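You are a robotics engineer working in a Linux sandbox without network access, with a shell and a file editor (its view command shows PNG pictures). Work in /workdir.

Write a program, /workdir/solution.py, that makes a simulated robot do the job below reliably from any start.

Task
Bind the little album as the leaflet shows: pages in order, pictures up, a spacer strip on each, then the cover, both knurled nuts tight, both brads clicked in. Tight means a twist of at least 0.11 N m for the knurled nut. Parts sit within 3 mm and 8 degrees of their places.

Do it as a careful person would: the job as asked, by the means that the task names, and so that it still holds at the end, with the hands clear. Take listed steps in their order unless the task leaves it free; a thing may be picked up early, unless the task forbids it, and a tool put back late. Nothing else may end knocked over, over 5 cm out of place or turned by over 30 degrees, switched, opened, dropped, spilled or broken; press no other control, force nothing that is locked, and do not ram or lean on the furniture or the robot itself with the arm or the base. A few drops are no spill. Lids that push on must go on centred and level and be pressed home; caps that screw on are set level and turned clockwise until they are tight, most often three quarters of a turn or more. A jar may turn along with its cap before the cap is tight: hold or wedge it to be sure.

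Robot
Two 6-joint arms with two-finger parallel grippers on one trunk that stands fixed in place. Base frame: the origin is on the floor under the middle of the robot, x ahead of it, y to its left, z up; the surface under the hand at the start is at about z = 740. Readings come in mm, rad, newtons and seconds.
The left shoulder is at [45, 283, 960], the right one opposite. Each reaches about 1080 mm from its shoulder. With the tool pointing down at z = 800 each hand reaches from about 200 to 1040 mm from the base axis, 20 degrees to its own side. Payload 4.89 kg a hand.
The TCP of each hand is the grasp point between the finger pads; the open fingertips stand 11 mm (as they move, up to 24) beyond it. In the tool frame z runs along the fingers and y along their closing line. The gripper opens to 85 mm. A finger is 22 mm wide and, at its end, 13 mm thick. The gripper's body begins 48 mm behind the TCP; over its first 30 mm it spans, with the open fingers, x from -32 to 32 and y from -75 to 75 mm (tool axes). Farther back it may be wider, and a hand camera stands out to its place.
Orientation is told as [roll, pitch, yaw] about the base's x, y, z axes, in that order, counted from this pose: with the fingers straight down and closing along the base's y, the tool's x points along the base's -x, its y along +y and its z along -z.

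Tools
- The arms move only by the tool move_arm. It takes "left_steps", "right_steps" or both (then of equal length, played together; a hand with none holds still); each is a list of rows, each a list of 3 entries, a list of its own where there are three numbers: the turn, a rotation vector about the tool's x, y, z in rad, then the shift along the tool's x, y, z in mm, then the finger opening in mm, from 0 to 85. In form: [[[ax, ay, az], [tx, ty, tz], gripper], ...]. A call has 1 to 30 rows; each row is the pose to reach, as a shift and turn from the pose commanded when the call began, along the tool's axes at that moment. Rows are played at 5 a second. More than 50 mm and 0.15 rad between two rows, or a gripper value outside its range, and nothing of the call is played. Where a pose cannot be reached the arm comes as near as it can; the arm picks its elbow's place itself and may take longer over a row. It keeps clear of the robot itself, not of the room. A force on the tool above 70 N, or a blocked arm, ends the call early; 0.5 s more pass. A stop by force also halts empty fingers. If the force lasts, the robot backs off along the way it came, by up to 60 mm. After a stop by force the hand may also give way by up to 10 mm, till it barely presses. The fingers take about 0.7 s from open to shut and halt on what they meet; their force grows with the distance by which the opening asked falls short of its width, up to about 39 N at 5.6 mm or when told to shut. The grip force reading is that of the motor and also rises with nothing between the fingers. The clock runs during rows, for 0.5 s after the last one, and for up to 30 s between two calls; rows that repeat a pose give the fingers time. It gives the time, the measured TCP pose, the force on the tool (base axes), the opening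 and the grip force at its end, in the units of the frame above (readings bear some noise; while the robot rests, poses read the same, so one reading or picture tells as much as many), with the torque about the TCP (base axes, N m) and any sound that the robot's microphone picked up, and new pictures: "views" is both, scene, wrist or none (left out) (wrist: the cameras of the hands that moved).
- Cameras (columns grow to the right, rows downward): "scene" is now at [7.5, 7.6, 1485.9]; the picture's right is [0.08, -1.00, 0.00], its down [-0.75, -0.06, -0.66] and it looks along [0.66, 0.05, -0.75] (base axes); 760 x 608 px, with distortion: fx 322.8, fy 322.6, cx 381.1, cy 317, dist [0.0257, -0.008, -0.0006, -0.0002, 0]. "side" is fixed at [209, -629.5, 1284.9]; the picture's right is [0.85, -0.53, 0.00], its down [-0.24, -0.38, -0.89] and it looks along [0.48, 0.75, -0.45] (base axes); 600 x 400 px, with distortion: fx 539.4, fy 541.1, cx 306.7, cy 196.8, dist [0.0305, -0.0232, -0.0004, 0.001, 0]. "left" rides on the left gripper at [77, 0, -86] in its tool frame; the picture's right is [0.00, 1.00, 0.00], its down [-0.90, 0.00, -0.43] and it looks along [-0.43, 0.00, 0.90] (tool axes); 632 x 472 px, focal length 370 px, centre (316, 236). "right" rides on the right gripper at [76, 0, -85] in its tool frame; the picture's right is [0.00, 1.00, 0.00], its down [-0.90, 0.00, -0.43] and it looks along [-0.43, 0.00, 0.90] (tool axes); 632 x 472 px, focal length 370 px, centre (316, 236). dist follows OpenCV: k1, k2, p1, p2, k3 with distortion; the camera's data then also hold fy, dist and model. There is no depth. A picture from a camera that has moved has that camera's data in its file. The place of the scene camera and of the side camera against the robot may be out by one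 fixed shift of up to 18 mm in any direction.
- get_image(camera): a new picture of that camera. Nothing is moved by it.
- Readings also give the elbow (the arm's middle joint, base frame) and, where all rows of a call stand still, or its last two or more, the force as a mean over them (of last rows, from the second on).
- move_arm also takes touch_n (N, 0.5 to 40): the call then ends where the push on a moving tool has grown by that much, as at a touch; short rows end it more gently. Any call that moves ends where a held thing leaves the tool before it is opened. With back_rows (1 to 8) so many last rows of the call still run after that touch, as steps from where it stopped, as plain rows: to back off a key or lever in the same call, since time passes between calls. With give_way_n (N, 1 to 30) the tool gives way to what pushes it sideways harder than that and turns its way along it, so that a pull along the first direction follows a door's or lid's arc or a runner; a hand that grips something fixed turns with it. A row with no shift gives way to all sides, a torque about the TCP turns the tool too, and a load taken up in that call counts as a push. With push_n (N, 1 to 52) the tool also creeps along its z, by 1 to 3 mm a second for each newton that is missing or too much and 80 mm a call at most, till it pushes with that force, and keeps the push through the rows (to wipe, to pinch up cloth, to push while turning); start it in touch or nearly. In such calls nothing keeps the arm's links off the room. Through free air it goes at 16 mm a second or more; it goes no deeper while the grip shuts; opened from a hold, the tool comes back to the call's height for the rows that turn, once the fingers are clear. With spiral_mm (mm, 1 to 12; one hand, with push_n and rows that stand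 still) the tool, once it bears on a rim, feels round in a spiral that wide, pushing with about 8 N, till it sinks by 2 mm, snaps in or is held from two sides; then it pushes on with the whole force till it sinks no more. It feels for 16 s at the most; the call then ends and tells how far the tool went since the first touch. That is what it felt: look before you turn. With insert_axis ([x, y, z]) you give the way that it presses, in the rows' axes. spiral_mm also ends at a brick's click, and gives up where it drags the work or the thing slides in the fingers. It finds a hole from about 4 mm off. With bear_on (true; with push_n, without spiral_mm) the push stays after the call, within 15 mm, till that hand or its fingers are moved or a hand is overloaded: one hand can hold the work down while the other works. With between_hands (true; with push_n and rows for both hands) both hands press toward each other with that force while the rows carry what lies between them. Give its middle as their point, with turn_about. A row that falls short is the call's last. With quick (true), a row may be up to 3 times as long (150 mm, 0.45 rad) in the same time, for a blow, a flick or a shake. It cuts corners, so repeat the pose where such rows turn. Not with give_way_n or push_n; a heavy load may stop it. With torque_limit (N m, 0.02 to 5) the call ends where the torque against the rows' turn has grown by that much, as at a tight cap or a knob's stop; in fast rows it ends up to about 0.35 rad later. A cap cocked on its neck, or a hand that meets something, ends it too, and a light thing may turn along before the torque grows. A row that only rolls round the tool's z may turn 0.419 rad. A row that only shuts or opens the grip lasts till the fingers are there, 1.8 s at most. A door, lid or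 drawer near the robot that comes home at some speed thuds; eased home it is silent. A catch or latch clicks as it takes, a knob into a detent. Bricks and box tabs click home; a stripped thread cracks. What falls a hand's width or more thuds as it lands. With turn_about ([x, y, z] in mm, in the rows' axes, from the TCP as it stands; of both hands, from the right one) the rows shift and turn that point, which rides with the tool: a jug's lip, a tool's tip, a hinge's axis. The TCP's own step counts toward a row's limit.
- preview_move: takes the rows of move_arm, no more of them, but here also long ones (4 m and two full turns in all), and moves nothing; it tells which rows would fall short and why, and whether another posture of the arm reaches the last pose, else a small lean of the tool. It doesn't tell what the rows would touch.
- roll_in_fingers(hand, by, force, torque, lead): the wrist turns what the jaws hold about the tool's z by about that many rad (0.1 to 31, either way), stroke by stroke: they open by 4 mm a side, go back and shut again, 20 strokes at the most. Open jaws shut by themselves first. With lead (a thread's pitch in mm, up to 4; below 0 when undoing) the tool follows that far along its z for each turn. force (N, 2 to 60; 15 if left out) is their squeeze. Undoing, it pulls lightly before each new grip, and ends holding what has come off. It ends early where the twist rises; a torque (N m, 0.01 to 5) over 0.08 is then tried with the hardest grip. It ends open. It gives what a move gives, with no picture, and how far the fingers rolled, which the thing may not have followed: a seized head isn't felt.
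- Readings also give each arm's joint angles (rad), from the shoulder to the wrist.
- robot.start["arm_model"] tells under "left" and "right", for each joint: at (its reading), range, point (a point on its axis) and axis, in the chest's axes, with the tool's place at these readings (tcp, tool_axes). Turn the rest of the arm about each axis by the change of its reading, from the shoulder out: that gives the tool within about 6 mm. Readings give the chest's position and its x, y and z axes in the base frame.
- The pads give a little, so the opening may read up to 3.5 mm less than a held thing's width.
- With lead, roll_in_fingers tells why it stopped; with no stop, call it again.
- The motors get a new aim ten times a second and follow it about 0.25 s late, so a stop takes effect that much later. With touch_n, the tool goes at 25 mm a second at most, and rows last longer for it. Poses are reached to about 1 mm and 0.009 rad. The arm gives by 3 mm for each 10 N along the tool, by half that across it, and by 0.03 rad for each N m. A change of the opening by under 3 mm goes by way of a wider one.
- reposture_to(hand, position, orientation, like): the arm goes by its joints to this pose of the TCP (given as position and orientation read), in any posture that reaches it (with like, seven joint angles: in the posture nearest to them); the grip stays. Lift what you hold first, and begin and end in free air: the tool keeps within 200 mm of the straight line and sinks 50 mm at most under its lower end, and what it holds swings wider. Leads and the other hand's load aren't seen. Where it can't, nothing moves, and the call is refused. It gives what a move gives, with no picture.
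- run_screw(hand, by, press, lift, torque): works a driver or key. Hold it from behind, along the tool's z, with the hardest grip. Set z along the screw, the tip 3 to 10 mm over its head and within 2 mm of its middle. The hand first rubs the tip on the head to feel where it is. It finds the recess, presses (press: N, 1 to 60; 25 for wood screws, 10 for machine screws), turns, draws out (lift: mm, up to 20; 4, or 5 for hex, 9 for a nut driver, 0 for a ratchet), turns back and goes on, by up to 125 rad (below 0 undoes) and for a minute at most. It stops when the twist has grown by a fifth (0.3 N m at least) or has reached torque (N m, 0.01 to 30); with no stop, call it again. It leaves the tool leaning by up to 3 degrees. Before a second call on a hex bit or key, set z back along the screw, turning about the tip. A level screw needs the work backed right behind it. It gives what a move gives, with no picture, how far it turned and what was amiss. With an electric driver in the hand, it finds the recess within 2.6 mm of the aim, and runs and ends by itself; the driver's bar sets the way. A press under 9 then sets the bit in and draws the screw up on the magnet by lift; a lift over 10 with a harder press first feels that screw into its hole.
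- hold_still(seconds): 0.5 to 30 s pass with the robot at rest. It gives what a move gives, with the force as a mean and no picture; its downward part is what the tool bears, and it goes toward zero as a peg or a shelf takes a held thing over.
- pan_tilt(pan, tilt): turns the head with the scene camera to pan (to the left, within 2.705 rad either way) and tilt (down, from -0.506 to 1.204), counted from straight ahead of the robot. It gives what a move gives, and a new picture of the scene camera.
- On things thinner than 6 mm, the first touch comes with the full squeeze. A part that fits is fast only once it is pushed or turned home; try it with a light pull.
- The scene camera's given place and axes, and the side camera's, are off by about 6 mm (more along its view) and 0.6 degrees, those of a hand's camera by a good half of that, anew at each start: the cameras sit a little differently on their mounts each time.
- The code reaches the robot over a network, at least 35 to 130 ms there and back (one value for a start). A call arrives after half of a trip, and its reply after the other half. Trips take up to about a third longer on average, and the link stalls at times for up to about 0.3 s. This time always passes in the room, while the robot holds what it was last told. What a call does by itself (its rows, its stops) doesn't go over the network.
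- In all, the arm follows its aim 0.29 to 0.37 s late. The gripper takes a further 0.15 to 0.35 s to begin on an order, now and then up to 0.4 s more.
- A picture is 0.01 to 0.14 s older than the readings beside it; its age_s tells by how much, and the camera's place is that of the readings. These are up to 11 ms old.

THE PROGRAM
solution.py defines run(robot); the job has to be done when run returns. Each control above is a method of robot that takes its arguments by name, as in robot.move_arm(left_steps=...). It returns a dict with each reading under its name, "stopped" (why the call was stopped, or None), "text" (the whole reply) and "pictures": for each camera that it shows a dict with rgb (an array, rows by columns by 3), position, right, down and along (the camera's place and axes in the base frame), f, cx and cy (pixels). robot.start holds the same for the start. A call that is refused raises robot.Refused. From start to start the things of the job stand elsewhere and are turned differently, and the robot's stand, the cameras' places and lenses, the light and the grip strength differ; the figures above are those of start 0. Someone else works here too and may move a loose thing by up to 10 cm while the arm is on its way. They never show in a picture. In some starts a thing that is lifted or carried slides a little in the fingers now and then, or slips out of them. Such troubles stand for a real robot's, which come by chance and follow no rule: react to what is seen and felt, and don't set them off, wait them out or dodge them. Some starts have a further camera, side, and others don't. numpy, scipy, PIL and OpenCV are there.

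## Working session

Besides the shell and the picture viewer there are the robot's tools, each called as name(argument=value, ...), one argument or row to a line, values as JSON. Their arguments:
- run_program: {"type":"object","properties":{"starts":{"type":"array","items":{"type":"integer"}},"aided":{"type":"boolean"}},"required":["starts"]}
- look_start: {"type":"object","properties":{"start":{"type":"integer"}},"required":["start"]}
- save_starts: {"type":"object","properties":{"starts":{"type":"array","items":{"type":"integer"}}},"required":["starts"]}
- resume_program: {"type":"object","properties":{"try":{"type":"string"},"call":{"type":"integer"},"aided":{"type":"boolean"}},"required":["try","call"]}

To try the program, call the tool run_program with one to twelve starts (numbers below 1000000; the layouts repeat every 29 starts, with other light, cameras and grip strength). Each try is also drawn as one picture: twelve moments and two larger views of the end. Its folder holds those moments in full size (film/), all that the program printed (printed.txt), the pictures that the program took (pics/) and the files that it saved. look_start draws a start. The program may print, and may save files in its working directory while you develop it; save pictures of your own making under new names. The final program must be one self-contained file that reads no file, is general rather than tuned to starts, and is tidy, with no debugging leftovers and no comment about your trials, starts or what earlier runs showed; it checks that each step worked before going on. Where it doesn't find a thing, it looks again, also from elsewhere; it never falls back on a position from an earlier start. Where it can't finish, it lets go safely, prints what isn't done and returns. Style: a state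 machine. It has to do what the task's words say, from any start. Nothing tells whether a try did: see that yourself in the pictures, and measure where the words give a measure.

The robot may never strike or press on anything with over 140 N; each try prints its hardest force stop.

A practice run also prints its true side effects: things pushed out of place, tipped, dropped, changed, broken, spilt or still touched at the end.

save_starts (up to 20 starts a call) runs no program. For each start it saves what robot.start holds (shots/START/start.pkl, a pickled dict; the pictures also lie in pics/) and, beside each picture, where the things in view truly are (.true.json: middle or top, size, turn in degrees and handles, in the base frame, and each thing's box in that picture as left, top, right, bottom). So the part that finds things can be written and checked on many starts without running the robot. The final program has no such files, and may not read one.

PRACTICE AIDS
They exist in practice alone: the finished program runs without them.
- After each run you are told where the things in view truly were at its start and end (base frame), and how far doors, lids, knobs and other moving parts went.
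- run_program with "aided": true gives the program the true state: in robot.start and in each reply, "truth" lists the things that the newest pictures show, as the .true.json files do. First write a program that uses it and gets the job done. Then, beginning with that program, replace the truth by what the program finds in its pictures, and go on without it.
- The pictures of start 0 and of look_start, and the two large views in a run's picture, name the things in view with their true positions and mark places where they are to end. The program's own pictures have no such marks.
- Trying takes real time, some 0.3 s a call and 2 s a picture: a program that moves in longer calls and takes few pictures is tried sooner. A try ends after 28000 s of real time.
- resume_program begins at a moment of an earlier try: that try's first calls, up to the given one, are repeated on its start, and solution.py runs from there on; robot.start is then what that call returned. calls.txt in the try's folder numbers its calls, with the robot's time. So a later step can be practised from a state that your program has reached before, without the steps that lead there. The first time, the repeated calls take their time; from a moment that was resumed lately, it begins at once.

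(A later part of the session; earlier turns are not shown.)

```bash
cd /workdir; cat src/p6_job.py
```

```text
# ---------------------------------------------------------------------------
# The job, as a state machine
# ---------------------------------------------------------------------------

class State(enum.Enum):
    LOCATE_BOARD = enum.auto()
    CALIBRATE = enum.auto()
    NEXT_STEP = enum.auto()
    SURVEY = enum.auto()
    FIND = enum.auto()
    PLAN = enum.auto()
    DRAG = enum.auto()
    PICK = enum.auto()
    CARRY = enum.auto()
    SET_ASIDE = enum.auto()
    STACK = enum.auto()
    THREAD = enum.auto()
    TIGHTEN = enum.auto()
    CLICK = enum.auto()
    CHECK = enum.auto()
    FINISH = enum.auto()
    GIVE_UP = enum.auto()
    END = enum.auto()


class Job:
    """Each state is a method of the same name that does its work and returns the next state."""

    HEAD_POSES = [(0.1, 0.85), (0.5, 0.85), (-0.4, 0.85), (0.1, 0.6), (0.1, 1.1)]
    STATIONS = {"right": [(-130, -60), (-130, -310), (70, -310), (70, -60)], "left": [(-130, 230), (70, 230)]}
    MOST_PLANS, MOST_SURVEYS = 14, 4
    SEATING_TORQUE, TIGHT_TORQUE = 0.07, 0.17

    def __init__(self, robot):
        self.robot, self.bench = robot, Bench()
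        self.arms = [Arm(robot, side) for side in ("right", "left")]
        self.scene, self.head_poses = robot.start["pictures"]["scene"], list(self.HEAD_POSES)
        self.located = False
        self.guesses = {}       # for each kind, the poses where such a part may lie
        self.kind = None        # the kind of part of the present step
        self.sighting = None    # that part as it was last seen
        self.route = None       # the plan for it
        self.held = None        # its pose in the tool's frame while it is in the fingers
        self.left_at = None     # where it was when it last left the fingers
        self.seat = None        # its place in the album
        self.blocked = False    # whether the album was felt to be higher than it should be
        self.failed = []        # the grasps that did not work in this step
        self.plans = self.surveys = 0

    def run(self):
        state = State.LOCATE_BOARD
        while state is not State.END:
            try:
                state = getattr(self, state.name.lower())()
            except (Stuck, self.robot.Refused) as trouble:
                print(f"Stopped in {state.name}: {trouble}")
                state = State.END if state is State.GIVE_UP else State.GIVE_UP

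    # -- Helpers -------------------------------------------------------------

    def use(self, arm):
        """Sends the other arm out of the way."""
        for other in self.arms:
            if other is not arm:
                other.park(self.bench)
        self.arm = arm
        return arm

    def use_arm_for(self, x, y):
        """Keeps to the present arm if that can point straight down at this spot."""
        return self.use(min(self.arms, key=lambda arm: 2 * (not arm.reaches_down(x, y)) + (arm is not self.arm)))

    def load(self):
        return apply(self.held, self.kind.points)

    def look_again_at(self, place):
        self.guesses[self.kind].insert(0, place)
        return State.FIND

    def let_go(self):
        """Opens the fingers a little and returns where the part then is."""
        self.left_at, self.held = self.arm.tcp @ self.held, None
        self.arm.grip(min(self.route.grasp.width + 8, WIDEST))
        return self.left_at

    def after_drop(self):
        """A part that fell over the album may have come down on the posts."""
        self.left_at = levelled(self.let_go(), self.kind.rest)
        self.arm.rise(40)
        return State.CHECK if self.kind.flat and norm(self.left_at[:2, 3]) < 120 else self.look_again_at(self.left_at)

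    def touch_height(self, x, y, highest, lowest):
        """The height at which the shut fingers touch something at this spot."""
        arm, tip = self.arm, tip_reach(0)
        starts = [pose([x, y, highest + tip + 6], hand_axes(yaw)) for yaw in (-math.pi / 2, math.pi / 2)]
        start = min(starts, key=lambda start: 9 * (not arm.reaches(start)) + effort(arm, arm.aim, start))
        arm.travel(start, self.bench, opening=0.0)
        arm.lower(lowest + tip, touch=3)
        return arm.tcp[2, 3] - tip

    # -- Finding the board ---------------------------------------------------

    def locate_board(self):
        votes, board = board_from_scene(self.scene) if self.scene else (0.0, None)
        self.scene = None
        if votes > 2.5:
            for arm in self.arms:
                arm.rebase(inv(arm.board) @ board)
            self.located = True
            return State.CALIBRATE
        if not self.head_poses:
            raise Stuck("the project board was not found")
        for arm in self.arms:
            arm.move(inv(arm.board) @ pose([400, arm.sign * 450, 1080], hand_axes(0)))
        pan, down = self.head_poses.pop(0)
        self.scene = self.robot.pan_tilt(pan=pan, tilt=down)["pictures"]["scene"]
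        return State.LOCATE_BOARD

    def calibrate(self):
        """Each arm measures the board, and its own camera's mount, from several sides of the jig."""
        for arm in self.arms:
            self.use(arm)
            jig = np.zeros(3)
            views = [arm.look(self.bench, jig, 300, 0)]
            felt = corners(np.arange(-170, 90, 4), np.arange(-300, 80, 4), [0])[:, None]
            in_view = views[0].sample(np.uint8(views[0].free), felt) > 0
            arm.felt = np.median(views[0].sample(log_tints(views[0].image), felt)[in_view], axis=0)
            views[0].update()
            score, shift = jig_from_view(views[0])
            if score < 0.6:
                return State.LOCATE_BOARD
            arm.rebase(shift)
            for distance, yaw, lean in ((215, -1.3, (0, 0)), (215, 0, (-0.4, 0)), (215, 1.3, (0, -0.1)), (230, 0, (0, 0.22))):
                views.append(arm.look(self.bench, jig, distance, arm.sign * yaw, lean=(arm.sign * lean[0], lean[1])))
            for reaches in ((14, 10, 6, 3), (6, 3, 2), (3, 2)):
                for view in views:
                    view.update()
                numbers, count, share = fit_board(views, self.bench, np.array([5, 5, 5, 0.6, 0.6, 0.6, 10, 10, 1, 3]), reaches)
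                arm.eye = arm.eye @ nudge(numbers[:6])
                arm.rebase(board_shift(numbers[6:]))
            if count < 300 or share < 0.7:
                arm.eye = arm.stated_eye.copy()
                return State.LOCATE_BOARD
            error = self.touch_height(-14, 0, BACK_COVER_TOP + 4, BACK_COVER_TOP - 4) - BACK_COVER_TOP
            note("cal", arm.side, arm.board[:3, 3], heading(arm.board), count, share, error)
            if abs(error) < 2.5:
                arm.rebase(pose(UP * error))
                arm.eye = pose(-UP * error) @ arm.eye
        return State.NEXT_STEP

    def follow_board(self, view):
        """Keeps up with the board if it has been nudged."""
        numbers, count, share = fit_board([view], self.bench, np.array([1e-3] * 6 + [4, 4, 1e-3, 1]), (8, 4, 2))
        note("board", numbers[6:], count, share)
        if count > 60 and share > 0.7 and norm(numbers[6:8]) + 0.4 * abs(numbers[9]) > 0.9:
            for arm in self.arms:
                arm.rebase(board_shift(numbers[6:]))
            view.update()

    # -- Finding a part ------------------------------------------------------

    def next_step(self):
        if len(self.bench.placed) == len(LEAFLET_STEPS):
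            return State.FINISH
        self.kind = LEAFLET_STEPS[len(self.bench.placed)]
        self.seat = self.bench.seats(self.kind)[0]
        self.failed, self.plans, self.surveys = [], 0, 0
        return State.FIND

    def survey(self):
        """Looks over the whole table, each time from other places, and notes where the parts seem to lie."""
        if self.surveys == self.MOST_SURVEYS:
            raise Stuck(f"no {self.kind.name} was found")
        yaw, shift = [(0, (0, 0)), (0.7, (-40, 60)), (-0.7, (40, -60)), (0, (90, 0))][self.surveys]
        self.surveys += 1
        views = []
        for arm in sorted(self.arms, key=lambda arm: arm is not self.arm):
            self.use(arm)
            views += [arm.look(self.bench, np.r_[np.add(station, shift), 0], 330, yaw) for station in self.STATIONS[arm.side]]
        self.bench.note_loose(views, np.zeros(3), 700)
        for kind in {kind for kind in LEAFLET_STEPS[len(self.bench.placed):] if kind.flat == self.kind.flat}:
            heights = [kind.rest + z for z in ((RAIL_TOP,) if kind.family == "page" else (-BOARD_THICKNESS, 3))]
            found = spot(kind, views, self.bench, np.zeros(3), 520, heights)
            found.sort(key=lambda pair: (pair[0] < 0.65, norm(pair[1][:2, 3]) if kind is STRIP else -pair[0]))
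            note("survey", kind.name, [(round(score, 2), place[:2, 3]) for score, place in found])
            self.guesses[kind] = [place for _, place in found]
        return State.FIND

    def find(self):
        """Looks closely, from two sides, at the next spot where the part may lie."""
        kind, bench = self.kind, self.bench
        if not self.guesses.get(kind):
            return State.SURVEY
        guess = self.guesses[kind].pop(0)
        arm = self.use(self.arms[int(guess[1, 3] > 70)])
        for _ in range(3):
            centre = guess[:3, 3]
            middle = arm.free_yaw(pose(centre, hand_axes(0)))
            yaw = middle + wrap(heading(guess) + math.pi / 2 - middle, math.pi) if kind.flat else 0.0
            views = [arm.look(bench, centre, 210 if kind.flat else 180, yaw, aside) for aside in (-55, 55)]
            top = min(bench.fixed[bench.window(centre, 50)].max(), POST_TOP) if abs(centre[0]) < 90 else RAIL_TOP
            found = spot(kind, views, bench, centre, 170, kind.rest + np.arange(-BOARD_THICKNESS, max(top, RAIL_TOP) + 1, 9))
            found = [place for score, place in found if score > 0.55]
            if not found:
                break
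            guess = min(found, key=lambda place: norm(place[:2, 3] - centre[:2]))
            if norm(guess[:2, 3] - centre[:2]) < 22 and (not kind.flat or abs(wrap(heading(guess) + math.pi / 2 - yaw, math.pi)) < 0.6):
                self.sighting = fit_part(kind, views, bench, guess)
                note("seen", kind.name, self.sighting)
                if self.sighting.agreement < 0.7 or not bench.may_hold_parts(*self.sighting.place[:2, 3]):
                    break
                bench.note_loose(views, centre, 110, but=(kind, self.sighting.place))
                self.guesses[kind] = [other for other in self.guesses[kind] if norm(other[:2, 3] - guess[:2, 3]) > 12]
                return State.PLAN
        return State.FIND

    def plan(self):
        kind, sighting, bench = self.kind, self.sighting, self.bench
        self.plans += 1
        if self.plans > self.MOST_PLANS:
            raise Stuck(f"the {kind.name} could not be put in its place")
        seat = self.seat_under(sighting.place)
        if seat is not None and not self.blocked:
            self.seat, self.left_at = seat, sighting.place
            return State.TIGHTEN if kind is NUT else State.CHECK
        if self.blocked and norm((sighting.place - self.seat)[:2, 3]) > 90:
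            return State.CHECK
        for grid in (bench.cautious, bench.fixed):
            options = grasps(kind, sighting.place, self.arms, bench, grid, self.failed)
            self.route = plan_to_seat(kind, sighting, options, bench, grid) or plan_aside(kind, sighting, options, self.arms, bench)
            if self.route:
                note("plan", self.route)
                self.seat, self.blocked = self.route.goal if self.route.to_seat else self.seat, False
                return State.PICK
            if kind is STRIP and grid is bench.cautious:
                self.route = plan_drag(sighting.place, self.arms, bench)
                if self.route:
                    return State.DRAG
        return State.CHECK if self.blocked else State.FIND

    # -- Taking and carrying -------------------------------------------------

    def drag(self):
        """Slides a strip into the open with the shut fingertips."""
        arm, start, end = self.route
        self.use(arm).travel(shifted(start, 10 * UP), self.bench, opening=0.0)
        arm.lower(start[2, 3] - 3, touch=3)
        if arm.tcp[2, 3] < start[2, 3] + 3:
            arm.move(at_height(end, arm.aim[2, 3]), step=2.0, push_n=4)
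        return self.look_again_at(end @ inv(start) @ self.sighting.place)

    def pick(self):
        """Makes sure from above that the part is still there, comes down on it and grips it."""
        kind, place, grasp, bench = self.kind, self.sighting.place, self.route.grasp, self.bench
        arm, height = self.use(grasp.arm), grasp.frame[2, 3]
        over_part = apply(place, kind.points)[:, 2].max() + tip_reach(grasp.opening) + 12
        above = at_height(grasp.frame, max(height + 28, over_part, bench.safe_height(grasp.frame, hand_points(grasp.opening))))
        arm.travel(above, bench, opening=grasp.opening, views="wrist")
        matcher = Matcher(kind, [View(arm)], bench, place)
        now = matcher.refine(place, [5, 5, 0, 0, 0, 10 * kind.flat], (3, 1), axes=np.eye(3))
        note("before", now[:3, 3] - place[:3, 3], wrap(heading(now) - heading(place)), matcher.agreement(now))
        if matcher.agreement(now) < 0.55 or norm(now[:3, 3] - place[:3, 3]) > 3 or abs(wrap(heading(now) - heading(place))) > 0.08:
            return self.look_again_at(place)
        arm.settle(above, within=0.9, tries=1)
        advance = tip_reach(grasp.width) - tip_reach(grasp.opening)
        if arm.lower(height - (advance + 3 if grasp.handle.raised else 0.3), touch=3):
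            height = arm.tcp[2, 3] + advance - 0.3
        if height > grasp.frame[2, 3] + 2.2:
            self.failed.append(grasp.frame)
            return self.look_again_at(place)
        arm.settle(at_height(grasp.frame, height), within=0.8, upright=0.45, tries=3)
        self.held = inv(grasp.frame) @ place
        if not grasp.handle.raised:
            self.held[[0, 2], 3] = (inv(arm.tcp) @ place)[[0, 2], 3]
        arm.grip(grasp.width - 8 if self.route.to_seat else 0.0)
        if not arm.holds or (self.route.to_seat and abs(arm.width - grasp.width) > (1.5 if kind.flat else 3)):
            self.failed.append(grasp.frame)
            return self.look_again_at(self.let_go())
        return State.CARRY if self.route.to_seat else State.SET_ASIDE

    def carry(self):
        """Brings the part over its seat and sees how it lies in the fingers."""
        kind, arm, bench = self.kind, self.arm, self.bench
        for _ in range(3):
            frame = self.seat @ inv(self.held)
            hover = at_height(frame, bench.safe_height(frame, np.vstack([hand_points(arm.width), self.load()])))
            arm.travel(hover, bench, self.load(), views="wrist")
            if not arm.holds:
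                return self.after_drop()
            view = View(arm)
            expected = view.hand @ self.held
            matcher = Matcher(kind, [view], bench, expected)
            seen = matcher.refine(expected, [8, 0.3, 0, 0, 30 * kind.flat, 0], axes=view.hand[:3, :3])
            slide, swung = norm((seen - expected)[:3, 3]), norm(turn_vector(inv(expected) @ seen))
            note("in hand", (seen - expected)[:3, 3] @ view.hand[:3, :3], swung, matcher.agreement(seen), matcher.cost(expected), matcher.cost(seen))
            if matcher.agreement(seen) < 0.6:
                break
            if slide < (1.2 if kind.family == "page" else 2.5) and swung < (0.035 if kind.family == "page" else 0.08):
                arm.settle(hover)
                if not arm.holds:
                    return self.after_drop()
                return State.STACK if kind.flat else State.THREAD if kind is NUT else State.CLICK
            self.held = inv(view.hand) @ seen
            if kind.family != "page" or not can_seat(kind, self.route.grasp, self.held, self.seat, bench, bench.fixed):
                break
        return self.reroute()

    def reroute(self):
        """Changes the plan for the held part: it is to be put down and taken afresh."""
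        spots, room = clear_spots(self.kind, self.arm.tcp, self.arms, self.bench)
        goal = aside_goal(self.kind, self.arm, self.held, self.route.grasp.width, spots, room, self.bench)
        if goal is None:
            raise Stuck(f"there is no room to put the {self.kind.name} down")
        self.route = Plan(self.route.grasp, goal, False)
        return State.SET_ASIDE

    def set_aside(self):
        """Puts the held part down on the felt. A strip that stands on its edge is then pushed over."""
        arm, frame = self.arm, self.route.goal @ inv(self.held)
        arm.travel(shifted(frame, 15 * UP), self.bench, self.load())
        if not arm.holds:
            return self.after_drop()
        if arm.lower(frame[2, 3] + 0.3, touch=2.5):
            arm.rise(0.7)
        on_edge = self.kind is STRIP and arm.width < 7
        self.left_at, self.held = levelled(arm.tcp @ self.held, self.kind.rest), None
        arm.grip(min(arm.width + 8, WIDEST))
        if on_edge:
            raised = at_height(arm.aim, 10.5 + tip_reach(arm.opening))
            arm.play(arm.path(arm.aim, raised, 5.0) + [raised @ pose([0, y, 0]) for y in range(0, 17, 4)])
        return self.look_again_at(self.left_at)

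    # -- Putting a part in its place -----------------------------------------

    def feed(self, z, slack, force):
        """Lowers the held part to a height of the tool, feeling for the way where it catches. Tells if it got there."""
        arm = self.arm
        for _ in range(3):
            arm.lower(z, touch=4)
            if arm.tcp[2, 3] < z + slack or not arm.holds:
                break
            arm.press(force, spiral_mm=3)
            if arm.tcp[2, 3] < z + slack or not arm.holds:
                break
        return arm.tcp[2, 3] < z + slack and arm.holds

    def start_over(self):
        """After a part would not go in."""
        if not self.arm.holds:
            return self.look_again_at(self.let_go())
        return self.reroute()

    def stack(self):
        frame = self.seat @ inv(self.held)
        lift = max(0.8, release_lift(self.bench, self.bench.cautious, frame, self.route.grasp.width))
        under_shoulder = COVER_TOP - 0.5 - (self.seat[2, 3] - self.kind.rest)
        if not self.feed(frame[2, 3] + lift, 2.0, 6) and self.arm.holds and self.arm.tcp[2, 3] - frame[2, 3] > min(under_shoulder, 13):
            return self.start_over()
        self.let_go()
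        return State.CHECK

    def thread(self):
        """Sets the nut on its post and gives it the first turn."""
        arm, frame = self.arm, self.seat @ inv(self.held)
        if not self.feed(frame[2, 3] + THREAD_START - COVER_TOP - 2, 4.0, 5):
            return self.start_over()
        arm.roll(arm.twist(arm.aim) + arm.TWIST_RANGE, lead=THREAD_PITCH, torque_limit=self.SEATING_TORQUE)
        self.let_go()
        return State.TIGHTEN

    def tighten(self):
        """Runs the nut down stroke by stroke, then turns it slowly until it resists with the full torque."""
        post, seated = pose([*self.seat[:2, 3], COVER_TOP + 4.5 + tip_reach(22)], hand_axes(0)), False
        arm = self.use_arm_for(*post[:2, 3])
        if norm((arm.tcp - post)[:3, 3]) > 10:
            arm.travel(shifted(post, 20 * UP), self.bench, opening=31.0)
            arm.lower(post[2, 3], touch=3)
        for _ in range(18):
            arm.roll(arm.twist(arm.aim) - (1.0 if seated else arm.TWIST_RANGE) or 0.01)
            arm.settle(pose(post[:3, 3], hand_axes(hand_angles(arm.aim)[0])), within=0.7)
            arm.grip(14.0)
            if not arm.holds:
                break
            before = arm.torque[2]
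            if seated:
                stopped = arm.roll(1.5, step=0.06, lead=THREAD_PITCH, torque_limit=self.TIGHT_TORQUE)
            else:
                stopped = arm.roll(arm.twist(arm.aim) + arm.TWIST_RANGE, lead=THREAD_PITCH, torque_limit=self.SEATING_TORQUE)
            tight = seated and "torque" in stopped
            note("stroke", before, arm.torque[2], arm.twist(arm.tcp))
            seated = "torque" in stopped
            arm.grip(31.0)
            if tight:
                return State.CHECK
        arm.grip(31.0)
        return self.look_again_at(self.seat)

    def click(self):
        """Presses the brad into its hole until it snaps, or at least holds against a light pull."""
        arm, frame = self.arm, self.seat @ inv(self.held)
        arm.lower(frame[2, 3] - 1, touch=4)
        clicked = "snap" in arm.reply["text"]
        for force in (10, 16):
            if clicked or not arm.holds:
                break
            arm.press(force, spiral_mm=3)
            clicked = "snap" in arm.reply["text"]
        note("brad", clicked, arm.tcp[2, 3] - frame[2, 3])
        if not clicked and arm.holds and arm.tcp[2, 3] < frame[2, 3] + 1.5:
            arm.move(shifted(frame, 1.5 * UP), step=1.0, rest=2)
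            clicked = arm.force[2] < -1.8
        if not clicked:
            return self.start_over()
        self.let_go()
        return State.CHECK

    def seat_under(self, place):
        """The seat that a part in this pose lies on or over, if any."""
        for seat in self.bench.seats(self.kind):
            aligned = not self.kind.flat or abs(wrap(heading(place) - heading(seat))) < 0.08
            if aligned and norm((place - seat)[:2, 3]) < 3.5 and place[2, 3] > seat[2, 3] - 4 and tilt(place) < 0.5:
                return seat
        return None

    def check(self):
        """Feels how high the part lies, presses it home if it hangs, and sees that it is where it belongs."""
        kind, seat = self.kind, self.seat
        top = seat[2, 3] + (kind.rest if kind.flat else 6.0)
        x, y = (23, 0) if kind.flat else seat[:2, 3]
        arm = self.use_arm_for(x, y)
        excess = self.touch_height(x, y, POST_TOP + 8, top - 4.5) - top
        if excess > 1.2 and kind is not NUT:
            arm.press(8 if kind.flat else 15)
            excess = arm.tcp[2, 3] - tip_reach(0) - top
        self.blocked = excess > 1.5 and kind is not NUT
        view = arm.look(self.bench, seat[:3, 3], 200, hand_angles(arm.aim)[0])
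        self.follow_board(view)
        matcher = Matcher(kind, [view], self.bench, seat)
        place = matcher.refine(seat, [5, 5, 0, 0, 0, 10 * kind.flat])
        note("check", kind.name, excess, (place - seat)[:2, 3], wrap(heading(place) - heading(seat)), matcher.agreement(place))
        if not -2.2 < excess < 1.5 or matcher.agreement(place) < 0.65 or self.seat_under(place) is None:
            return self.look_again_at(self.left_at)
        self.bench.placed.append((kind, seat))
        self.bench.refresh()
        return State.NEXT_STEP

    # -- Ending --------------------------------------------------------------

    def finish(self):
        for arm in sorted(self.arms, key=lambda arm: arm is not self.arm):
            arm.park(self.bench)
        print("The album is bound.")
        return State.END

    def give_up(self):
        left = LEAFLET_STEPS[len(self.bench.placed):]
        print("Not done:", ", ".join(kind.name for kind in left))
        if self.held is not None:
            self.arm.lower(tip_reach(0) - BOARD_THICKNESS, touch=3)
            self.let_go()
        if self.located:
            for arm in sorted(self.arms, key=lambda arm: arm is not self.arm):
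                arm.park(self.bench)
        return State.END


def run(robot):
    Job(robot).run()
```

```bash
cd /workdir; cat src/p4_arm.py; cat src/dev_record.py; tail -50 runs/022_start42/solution.py
```

```text
# ---------------------------------------------------------------------------
# The arms
# ---------------------------------------------------------------------------

NOTHING = np.zeros((0, 3))


class Stuck(Exception):
    """The job cannot go on."""


class Arm:
    """One arm: its readings, its reach and its moves, all in the board's frame."""

    SIDE_OFFSET, WRIST_OFFSET, WRIST_TO_TCP = 133.3, 99.7, 242.0
    LONGEST, TWIST_RANGE, MOST_ACROSS = 806.0, 2.85, 190.0
    LOOKING_OPENING = 28.0

    def __init__(self, robot, side):
        self.robot, self.side = robot, side
        self.sign = 1 if side == "left" else -1
        start = robot.start
        self.shoulder = np.add(start["chest position"], start["arm_model"][side]["point"][0])
        self.board = np.eye(4)
        self.read(start)
        self.aim = self.tcp.copy()
        self.opening = min(self.width, 85.0)
        self.holds = False      # whether something has been between the fingers since they last shut
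        picture = start["pictures"][side]
        self.stated_eye = inv(self.tcp) @ pose(picture["position"], camera_axes(picture))
        self.eye = self.stated_eye.copy()
        self.felt = np.zeros(2, np.float32)

    def rebase(self, shift):
        """Goes over to a board frame that has this pose in the present one."""
        self.board = self.board @ shift
        self.tcp, self.aim = inv(shift) @ self.tcp, inv(shift) @ self.aim
        self.shoulder = apply(inv(shift), self.shoulder)

    def read(self, reply):
        self.reply = reply
        angles = Rotation.from_euler("xyz", reply[self.side + "_orientation"])
        self.tcp = inv(self.board) @ pose(reply[self.side + "_position"], angles.as_matrix() @ DOWN_AXES)
        self.width = reply[self.side + "_grip_width"]
        self.grip_force = reply[self.side + "_grip_force"]
        self.force = np.array(reply[self.side + "_wrist_force"])
        self.torque = np.array(reply[self.side + "_wrist_torque"])

    def free_yaw(self, frame):
        """The tool's yaw at this place with the last joint in the middle of its range."""
        wrist = frame[:3, 3] - self.WRIST_TO_TCP * frame[:3, 2] - self.shoulder
        offset = math.asin(self.SIDE_OFFSET / max(norm(wrist[:2]), 200))
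        return math.atan2(wrist[1], wrist[0]) + self.sign * offset

    def twist(self, frame):
        """How far the last joint is from the middle of its range."""
        return wrap(hand_angles(frame)[0] - self.free_yaw(frame))

    def reaches(self, frame):
        yaw = self.free_yaw(frame)
        across = np.array([-math.sin(yaw), math.cos(yaw), 0])
        wrist = (frame[:3, 3] - self.WRIST_TO_TCP * frame[:3, 2] + self.sign * self.SIDE_OFFSET * across
                 - self.WRIST_OFFSET * unit(np.cross(frame[:3, 2], across)))
        return (250 < norm(wrist - self.shoulder) < self.LONGEST and self.sign * frame[1, 3] > -self.MOST_ACROSS
                and abs(self.twist(frame)) < self.TWIST_RANGE - 0.3)

    def reaches_down(self, x, y, z=90):
        frame = pose([x, y, z], hand_axes(0))
        return self.reaches(pose(frame[:3, 3], hand_axes(self.free_yaw(frame))))

    def path(self, start, end, step):
        """Poses from start to end; the yaw goes the way that keeps the last joint in range."""
        first, last = (np.r_[frame[:3, 3], self.free_yaw(frame) + self.twist(frame), hand_angles(frame)[1:]]
                       for frame in (start, end))
        change = last - first
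        turns = max((abs(change[3]) + 0.5 * norm(change[4:])) / 0.14, norm(change[3:]) / 0.135)
        count = math.ceil(max(norm(change[:3]) / step, turns, 1))
        between = [first + change * k / count for k in range(1, count + 1)]
        return [pose(numbers[:3], hand_axes(*numbers[3:])) for numbers in between]

    def play(self, frames, views=None, **options):
        """Moves through these poses, one for each row. Returns why it stopped, if it did."""
        if len(frames) > 30:
            return self.play(frames[:25], **options) or self.play(frames[25:], views, **options)
        rows, vector = [], np.zeros(3)
        for frame in frames:
            step = inv(self.aim) @ frame
            short = turn_vector(step)
            vector = min((short, short - 2 * math.pi * unit(short)), key=lambda choice: norm(choice - vector))
            rows.append([vector.round(5).tolist(), step[:3, 3].round(3).tolist(), float(self.opening)])
        self.read(self.robot.move_arm(**{self.side + "_steps": rows}, **options, **({"views": views} if views else {})))
        stopped = self.reply["stopped"] or ""
        self.holds &= self.width > self.opening + 1.0 and "left the tool" not in stopped
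        if "lies on the row" in stopped:
            way = unit(frames[-1][:3, 3] - self.aim[:3, 3])
            self.aim = shifted(self.aim, way * np.dot(self.tcp[:3, 3] - self.aim[:3, 3], way))
        elif stopped or "push_n" in options:
            self.aim = self.tcp.copy()
        else:
            self.aim = frames[-1]
        if norm(self.force) < 3:
            lag = np.clip(self.aim[:3, 3] - self.tcp[:3, 3], -0.7, 0.7)
            slack = np.clip(turn_vector(self.aim[:3, :3] @ self.tcp[:3, :3].T), -0.004, 0.004)
            self.aim = pose(self.tcp[:3, 3] + lag, turn(slack) @ self.tcp[:3, :3])
        return stopped

    def move(self, frame, step=40.0, rest=0, **options):
        return self.play(self.path(self.aim, frame, step) + [frame] * rest, **options)

    def rise(self, distance, step=15.0, **options):
        return self.move(shifted(self.aim, UP * distance), step, **options)

    def lower(self, z, touch):
        """Goes straight down to a height, or until the tool touches something."""
        return self.move(at_height(self.aim, z), step=3.0, touch_n=touch)

    def press(self, force, **options):
        """Pushes straight down, whichever way the tool leans."""
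        down = self.aim[:3, :3].T @ -UP
        leaning = {"insert_axis": down.round(4).tolist()} if down[2] < 0.999 else {}
        return self.play([self.aim] * 5, push_n=force, **leaning, **options)

    def roll(self, angle, step=0.4, lead=0.0, **options):
        """Turns the tool about its own z, clockwise seen from above, following a thread of that lead."""
        angles = np.linspace(0, angle, math.ceil(abs(angle) / step) + 1)[1:]
        return self.play([self.aim @ pose([0, 0, lead * a / (2 * math.pi)], spin(a)) for a in angles], **options)

    def grip(self, opening):
        self.opening, self.holds = opening, opening < self.opening
        self.play([self.aim])

    def settle(self, frame, within=0.55, upright=0.9, tries=2):
        """Takes out what is left between the measured pose and the wanted one."""
        for _ in range(tries):
            miss = frame[:3, 3] - self.tcp[:3, 3]
            slack = turn_vector(frame[:3, :3] @ self.tcp[:3, :3].T)
            if norm(miss[:2]) < within and abs(miss[2]) < upright and norm(slack) < 0.008:
                break
            if self.move(pose(self.aim[:3, 3] + 0.8 * miss, turn(0.5 * slack) @ self.aim[:3, :3]), rest=1):
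                break

    def travel(self, target, bench, load=NOTHING, opening=None, **options):
        """Moves to the target over whatever is in the way; the fingers go to a new opening once they are clear.

        load is the points of a held part, in the tool's frame."""
        opening = self.opening if opening is None else opening
        points = np.vstack([hand_points(self.opening), hand_points(opening), load])
        frames = [self.aim] + self.path(self.aim, target, 40.0)
        floors = np.array([bench.safe_height(frame, points) for frame in frames])
        floors[1:-1] = np.maximum(floors[1:-1], np.maximum(floors[:-2], floors[2:]))
        rows = np.arange(len(frames))
        heights = (floors - 25 * abs(rows - rows[:, None])).max(axis=1)
        frames = [at_height(frame, max(z, frame[2, 3])) for frame, z in zip(frames, heights)]
        if frames[0][2, 3] > self.aim[2, 3] + 1:
            stopped = self.rise(frames[0][2, 3] - self.aim[2, 3])
            if stopped:
                return stopped
        self.opening = opening
        if frames[-1][2, 3] > target[2, 3] + 0.1:
            frames += frames[-1:] + self.path(frames[-1], target, 15.0)
        return self.play(frames[1:] + [target], **options)

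    def park(self, bench):
        spot = pose([-200, self.sign * 440, 220], hand_axes(0))
        if norm(self.tcp[:3, 3] - spot[:3, 3]) > 20:
            self.travel(spot, bench)

    def viewpoint(self, target, distance, yaw, aside=0.0, lean=(0.0, 0.0)):
        """A pose in reach from which the camera sees the target ahead of the fingers, as nearly as it can."""
        outward = unit((target - self.shoulder)[:2])
        in_tool = self.eye[:3, 3] + distance * np.array([-0.22, 0, 0.975]) + [0, aside, 0]
        for extra in np.arange(0, 1.6, 0.05):
            more, back = min(extra, 0.8), 400 * max(extra - 0.8, 0)
            axes = hand_axes(yaw, lean[0] + more * outward[1], lean[1] - more * outward[0])
            frame = pose(target - axes @ in_tool - back * np.r_[outward, 0], axes)
            if self.reaches(shifted(frame, 15 * UP)):
                return frame
        raise Stuck("a spot that has to be looked at is out of reach")

    def look(self, bench, *viewpoint, **options):
        frame = self.viewpoint(*viewpoint, **options)
        frame = at_height(frame, max(frame[2, 3], bench.safe_height(frame, hand_points(self.LOOKING_OPENING))))
        self.travel(frame, bench, opening=self.LOOKING_OPENING, views="wrist")
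        return View(self)




# ---- development only: record the calls
import pickle, builtins, time as _time, traceback
DROP = {}
_logf = open('log.txt', 'w')
def print(*a):
    t = ' '.join(str(x) for x in a); _logf.write(t + '\n'); _logf.flush()
    if t.startswith(('Stopped', 'Not done', 'The album')): builtins.print(t)
np.set_printoptions(suppress=True, linewidth=200, precision=2)
def _fmt(x):
    if isinstance(x, (float, np.floating)): return '%.3f' % x
    if isinstance(x, Sighting): return 'at %s yaw %.2f tilt %.2f level %s agr %.2f' % (x.place[:3, 3], heading(x.place), tilt(x.place), x.level, x.agreement)
    if isinstance(x, Plan):
        g = x.grasp; return '%s at %s ang %s w %.1f open %.1f cost %.1f -> %s %s yaw %.2f tilt %.2f' % (g.arm.side + ' PHOTO' * g.handle.raised, g.frame[:3, 3], hand_angles(g.frame), g.width, g.opening, g.cost, 'seat' if x.to_seat else 'ASIDE', x.goal[:3, 3], heading(x.goal), tilt(x.goal))
    return x
def note(*a): print(' *', *[_fmt(x) for x in a])
def _wrap_state(name):
    f = getattr(Job, name)
    def g(self):
        self.robot.step = len(self.bench.placed); self.robot.family = self.kind and self.kind.family; self.robot.tag = name; print(name.upper(), self.kind.name if self.kind else '', '#%d' % len(self.robot.calls))
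        self.robot.frames.append((len(self.robot.calls), [(a.side, a.eye, a.board, a.felt) for a in self.arms], [(LEAFLET_STEPS.index(k), p) for k, p in self.bench.placed], self.held, self.sighting))
        return f(self)
    setattr(Job, name, g)
for _s in State:
    if _s is not State.END: _wrap_state(_s.name.lower())
class Recorder:
    def __init__(s, robot):
        s._r = robot; s.start = robot.start; s.Refused = robot.Refused; s.calls = []; s.tag = ''; s.frames = []; s.drops = {}; s.step = 0; s.family = ''; s.rng = np.random.default_rng(int(robot.start['pictures']['scene']['rgb'].sum()))
        s.calls.append(('start', {}, s._pack(robot.start), ''))
    def _pack(s, r):
        r = dict(r)
        r['pictures'] = {k: {**v, 'rgb': cv2.imencode('.png', v['rgb'])[1]} for k, v in (r.get('pictures') or {}).items()}
        return r
    def __getattr__(s, name):
        f = getattr(s._r, name)
        def call(**kw):
            side = 'left' if 'left_steps' in kw else 'right'; drop = False
            if name == 'move_arm' and s.tag == 'carry' and 'views' in kw and s.drops.get(s.step, 0) < 1 and s.rng.random() < DROP.get(s.family, 0):
                rows = kw[side + '_steps']; k = int(s.rng.integers(0, max(1, len(rows) - 1))); drop = True; s.drops[s.step] = 1
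                g = rows[0][2]; kw = dict(kw); kw[side + '_steps'] = [[a, b, g if i < k - 1 else min(85.0, g + 22)] for i, (a, b, _) in enumerate(rows[:k + 2])]
            r = f(**kw)
            if drop: r = dict(r); r['stopped'] = 'the held thing left the tool'; r['text'] += '\nforced: the held thing left the tool'
            s.calls.append((name, kw, s._pack(r), s.tag))
            side = 'left' if 'left_steps' in kw else 'right'
            if name == 'move_arm':
                rows = kw[side + '_steps']
                print('   #%d t%.0f %s n%d g%.0f' % (len(s.calls) - 1, r['time_s'], side[0], len(rows), rows[-1][2]), {k: v for k, v in kw.items() if 'steps' not in k} or '',
                      r[side + '_position'], r[side + '_orientation'], 'w', r[side + '_grip_width'], r[side + '_grip_force'], 'F', r[side + '_wrist_force'], 'Tz', r[side + '_wrist_torque'][2],
                      [l[:110] for l in r['text'].split('\n') if not l.startswith(('left', 'right', 'chest', 'head', 'time', 'truth'))] or '')
            return r
        return call
TEST = None
if TEST:
    LEAFLET_STEPS[:] = TEST
    _plan = Job.plan
    def _skip(self):
        self.bench.placed.append((self.kind, pose([0, 0, 10]))); return State.NEXT_STEP
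    Job.plan = _skip
_finish = Job.finish
def _measure(self):
    for x, y in POSTS if MEASURE else ():
        post = pose([x, y, COVER_TOP + 4.5 + tip_reach(22)], hand_axes(0)); arm = self.use_arm_for(x, y)
        arm.travel(shifted(post, 20 * UP), self.bench, opening=31.0); arm.lower(post[2, 3], touch=3); arm.settle(post)
        def truth():
            return [t.get('yaw') for t in arm.reply.get('truth') or [] if t['name'] in ('knurled nut', 'front cover')]
        arm.play([arm.aim] * 8, views='wrist'); zero = arm.torque[2]; rows = [truth()]
        arm.grip(14.0)
        for k in range(14):
            arm.play([arm.aim @ pose(axes=spin(0.03))] * 6, views='wrist' if k % 3 == 1 else None)
            rows.append((round(heading(arm.tcp @ pose(axes=DOWN_AXES)), 3), round(arm.torque[2] - zero, 2), truth() if k % 3 == 1 else ''))
            if abs(arm.torque[2] - zero) > 0.26: break
        note('measure', rows); arm.grip(31.0)
    return _finish(self)
MEASURE = False
Job.finish = _measure
_run = run
def run(robot):
    rec = Recorder(robot); t = _time.process_time()
    try:
        _run(rec)
    except Exception:
        print(traceback.format_exc()); builtins.print(traceback.format_exc()[-600:])
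    finally:
        print('cpu', _time.process_time() - t)
        for k in range(0, len(rec.calls), 200): pickle.dump(rec.calls[k:k + 200], open('calls%d.pkl' % (k // 200), 'wb'))
        pickle.dump([(n, a, p, h, None if g is None else g.place) for n, a, p, h, g in rec.frames], open('frames.pkl', 'wb'))
        def truth():
            return [t.get('yaw') for t in arm.reply.get('truth') or [] if t['name'] in ('knurled nut', 'front cover')]
        arm.play([arm.aim] * 8, views='wrist'); zero = arm.torque[2]; rows = [truth()]
        arm.grip(14.0)
        for k in range(14):
            arm.play([arm.aim @ pose(axes=spin(0.03))] * 6, views='wrist' if k % 3 == 1 else None)
            rows.append((round(heading(arm.tcp @ pose(axes=DOWN_AXES)), 3), round(arm.torque[2] - zero, 2), truth() if k % 3 == 1 else ''))
            if abs(arm.torque[2] - zero) > 0.26: break
        note('measure', rows); arm.grip(31.0)
    return _finish(self)
MEASURE = False
Job.finish = _measure
_run = run
def run(robot):
    rec = Recorder(robot); t = _time.process_time()
    try:
        _run(rec)
    except Exception:
        print(traceback.format_exc()); builtins.print(traceback.format_exc()[-600:])
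    finally:
        print('cpu', _time.process_time() - t)
        for k in range(0, len(rec.calls), 200): pickle.dump(rec.calls[k:k + 200], open('calls%d.pkl' % (k // 200), 'wb'))
        pickle.dump([(n, a, p, h, None if g is None else g.place) for n, a, p, h, g in rec.frames], open('frames.pkl', 'wb'))

LEAFLET_STEPS[:] = [NUT, NUT]
def _exp(self):
    for k, (x, y) in enumerate(POSTS):
        post = pose([x, y, COVER_TOP + 4.5 + tip_reach(22)], hand_axes(0)); arm = self.use_arm_for(x, y)
        arm.travel(shifted(post, 20 * UP), self.bench, opening=31.0); arm.lower(post[2, 3], touch=3); arm.settle(post)
        def truth():
            arm.play([arm.aim], views='wrist')
            return [(t.get('yaw'), t['centre'][2]) for t in arm.reply.get('truth') or [] if t['name'] == 'knurled nut' and abs((inv(arm.board) @ [*t['centre'], 1])[1] - y) < 5], [t for t in arm.reply.get('truth') or [] if t['name'] == 'knurled nut'][:0]
        def mean(n=6):
            v = []
            for _ in range(n): arm.play([arm.aim]); v.append(arm.torque[2])
            return np.round(v, 2)
        note('measure start', truth(), mean(), arm.reply['truth'])
        if k == 1:
            r = self.robot.roll_in_fingers(hand=arm.side, by=3.0, force=39, torque=0.13, lead=0.8); arm.read(r); arm.aim = arm.tcp.copy(); arm.opening = 31.0
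            note('measure roll', [l for l in r['text'].split('\n') if not l.startswith(('left', 'right', 'chest', 'head', 'truth'))], truth())
        for limit in (0.05, 0.08, 0.11, 0.14, 0.17, 0.2, 0.24, 0.28, 0.33, 0.4, 0.5, 0.6):
            if arm.twist(arm.aim) < -1.2: arm.roll(-math.pi)
            arm.settle(pose(post[:3, 3], hand_axes(hand_angles(arm.aim)[0])), within=0.7)
            arm.grip(0.0); w0 = arm.width; a0 = hand_angles(arm.tcp)[0]
            st = arm.roll(1.2, step=0.04, lead=THREAD_PITCH, torque_limit=limit); t1 = arm.torque[2]; w1 = arm.width; g = arm.grip_force
            a1 = hand_angles(arm.tcp)[0]; heard = [l for l in arm.reply['text'].split('\n') if 'heard' in l or 'sound' in l]
            m = mean(3); arm.grip(31.0)
            note('measure', limit, 'hand turned %.0f' % math.degrees(wrap(a0 - a1)), 'w', w0, w1, 'g', g, 'T', t1, m, st[:20], heard, truth())
    return State.END
Job.finish = _exp
```

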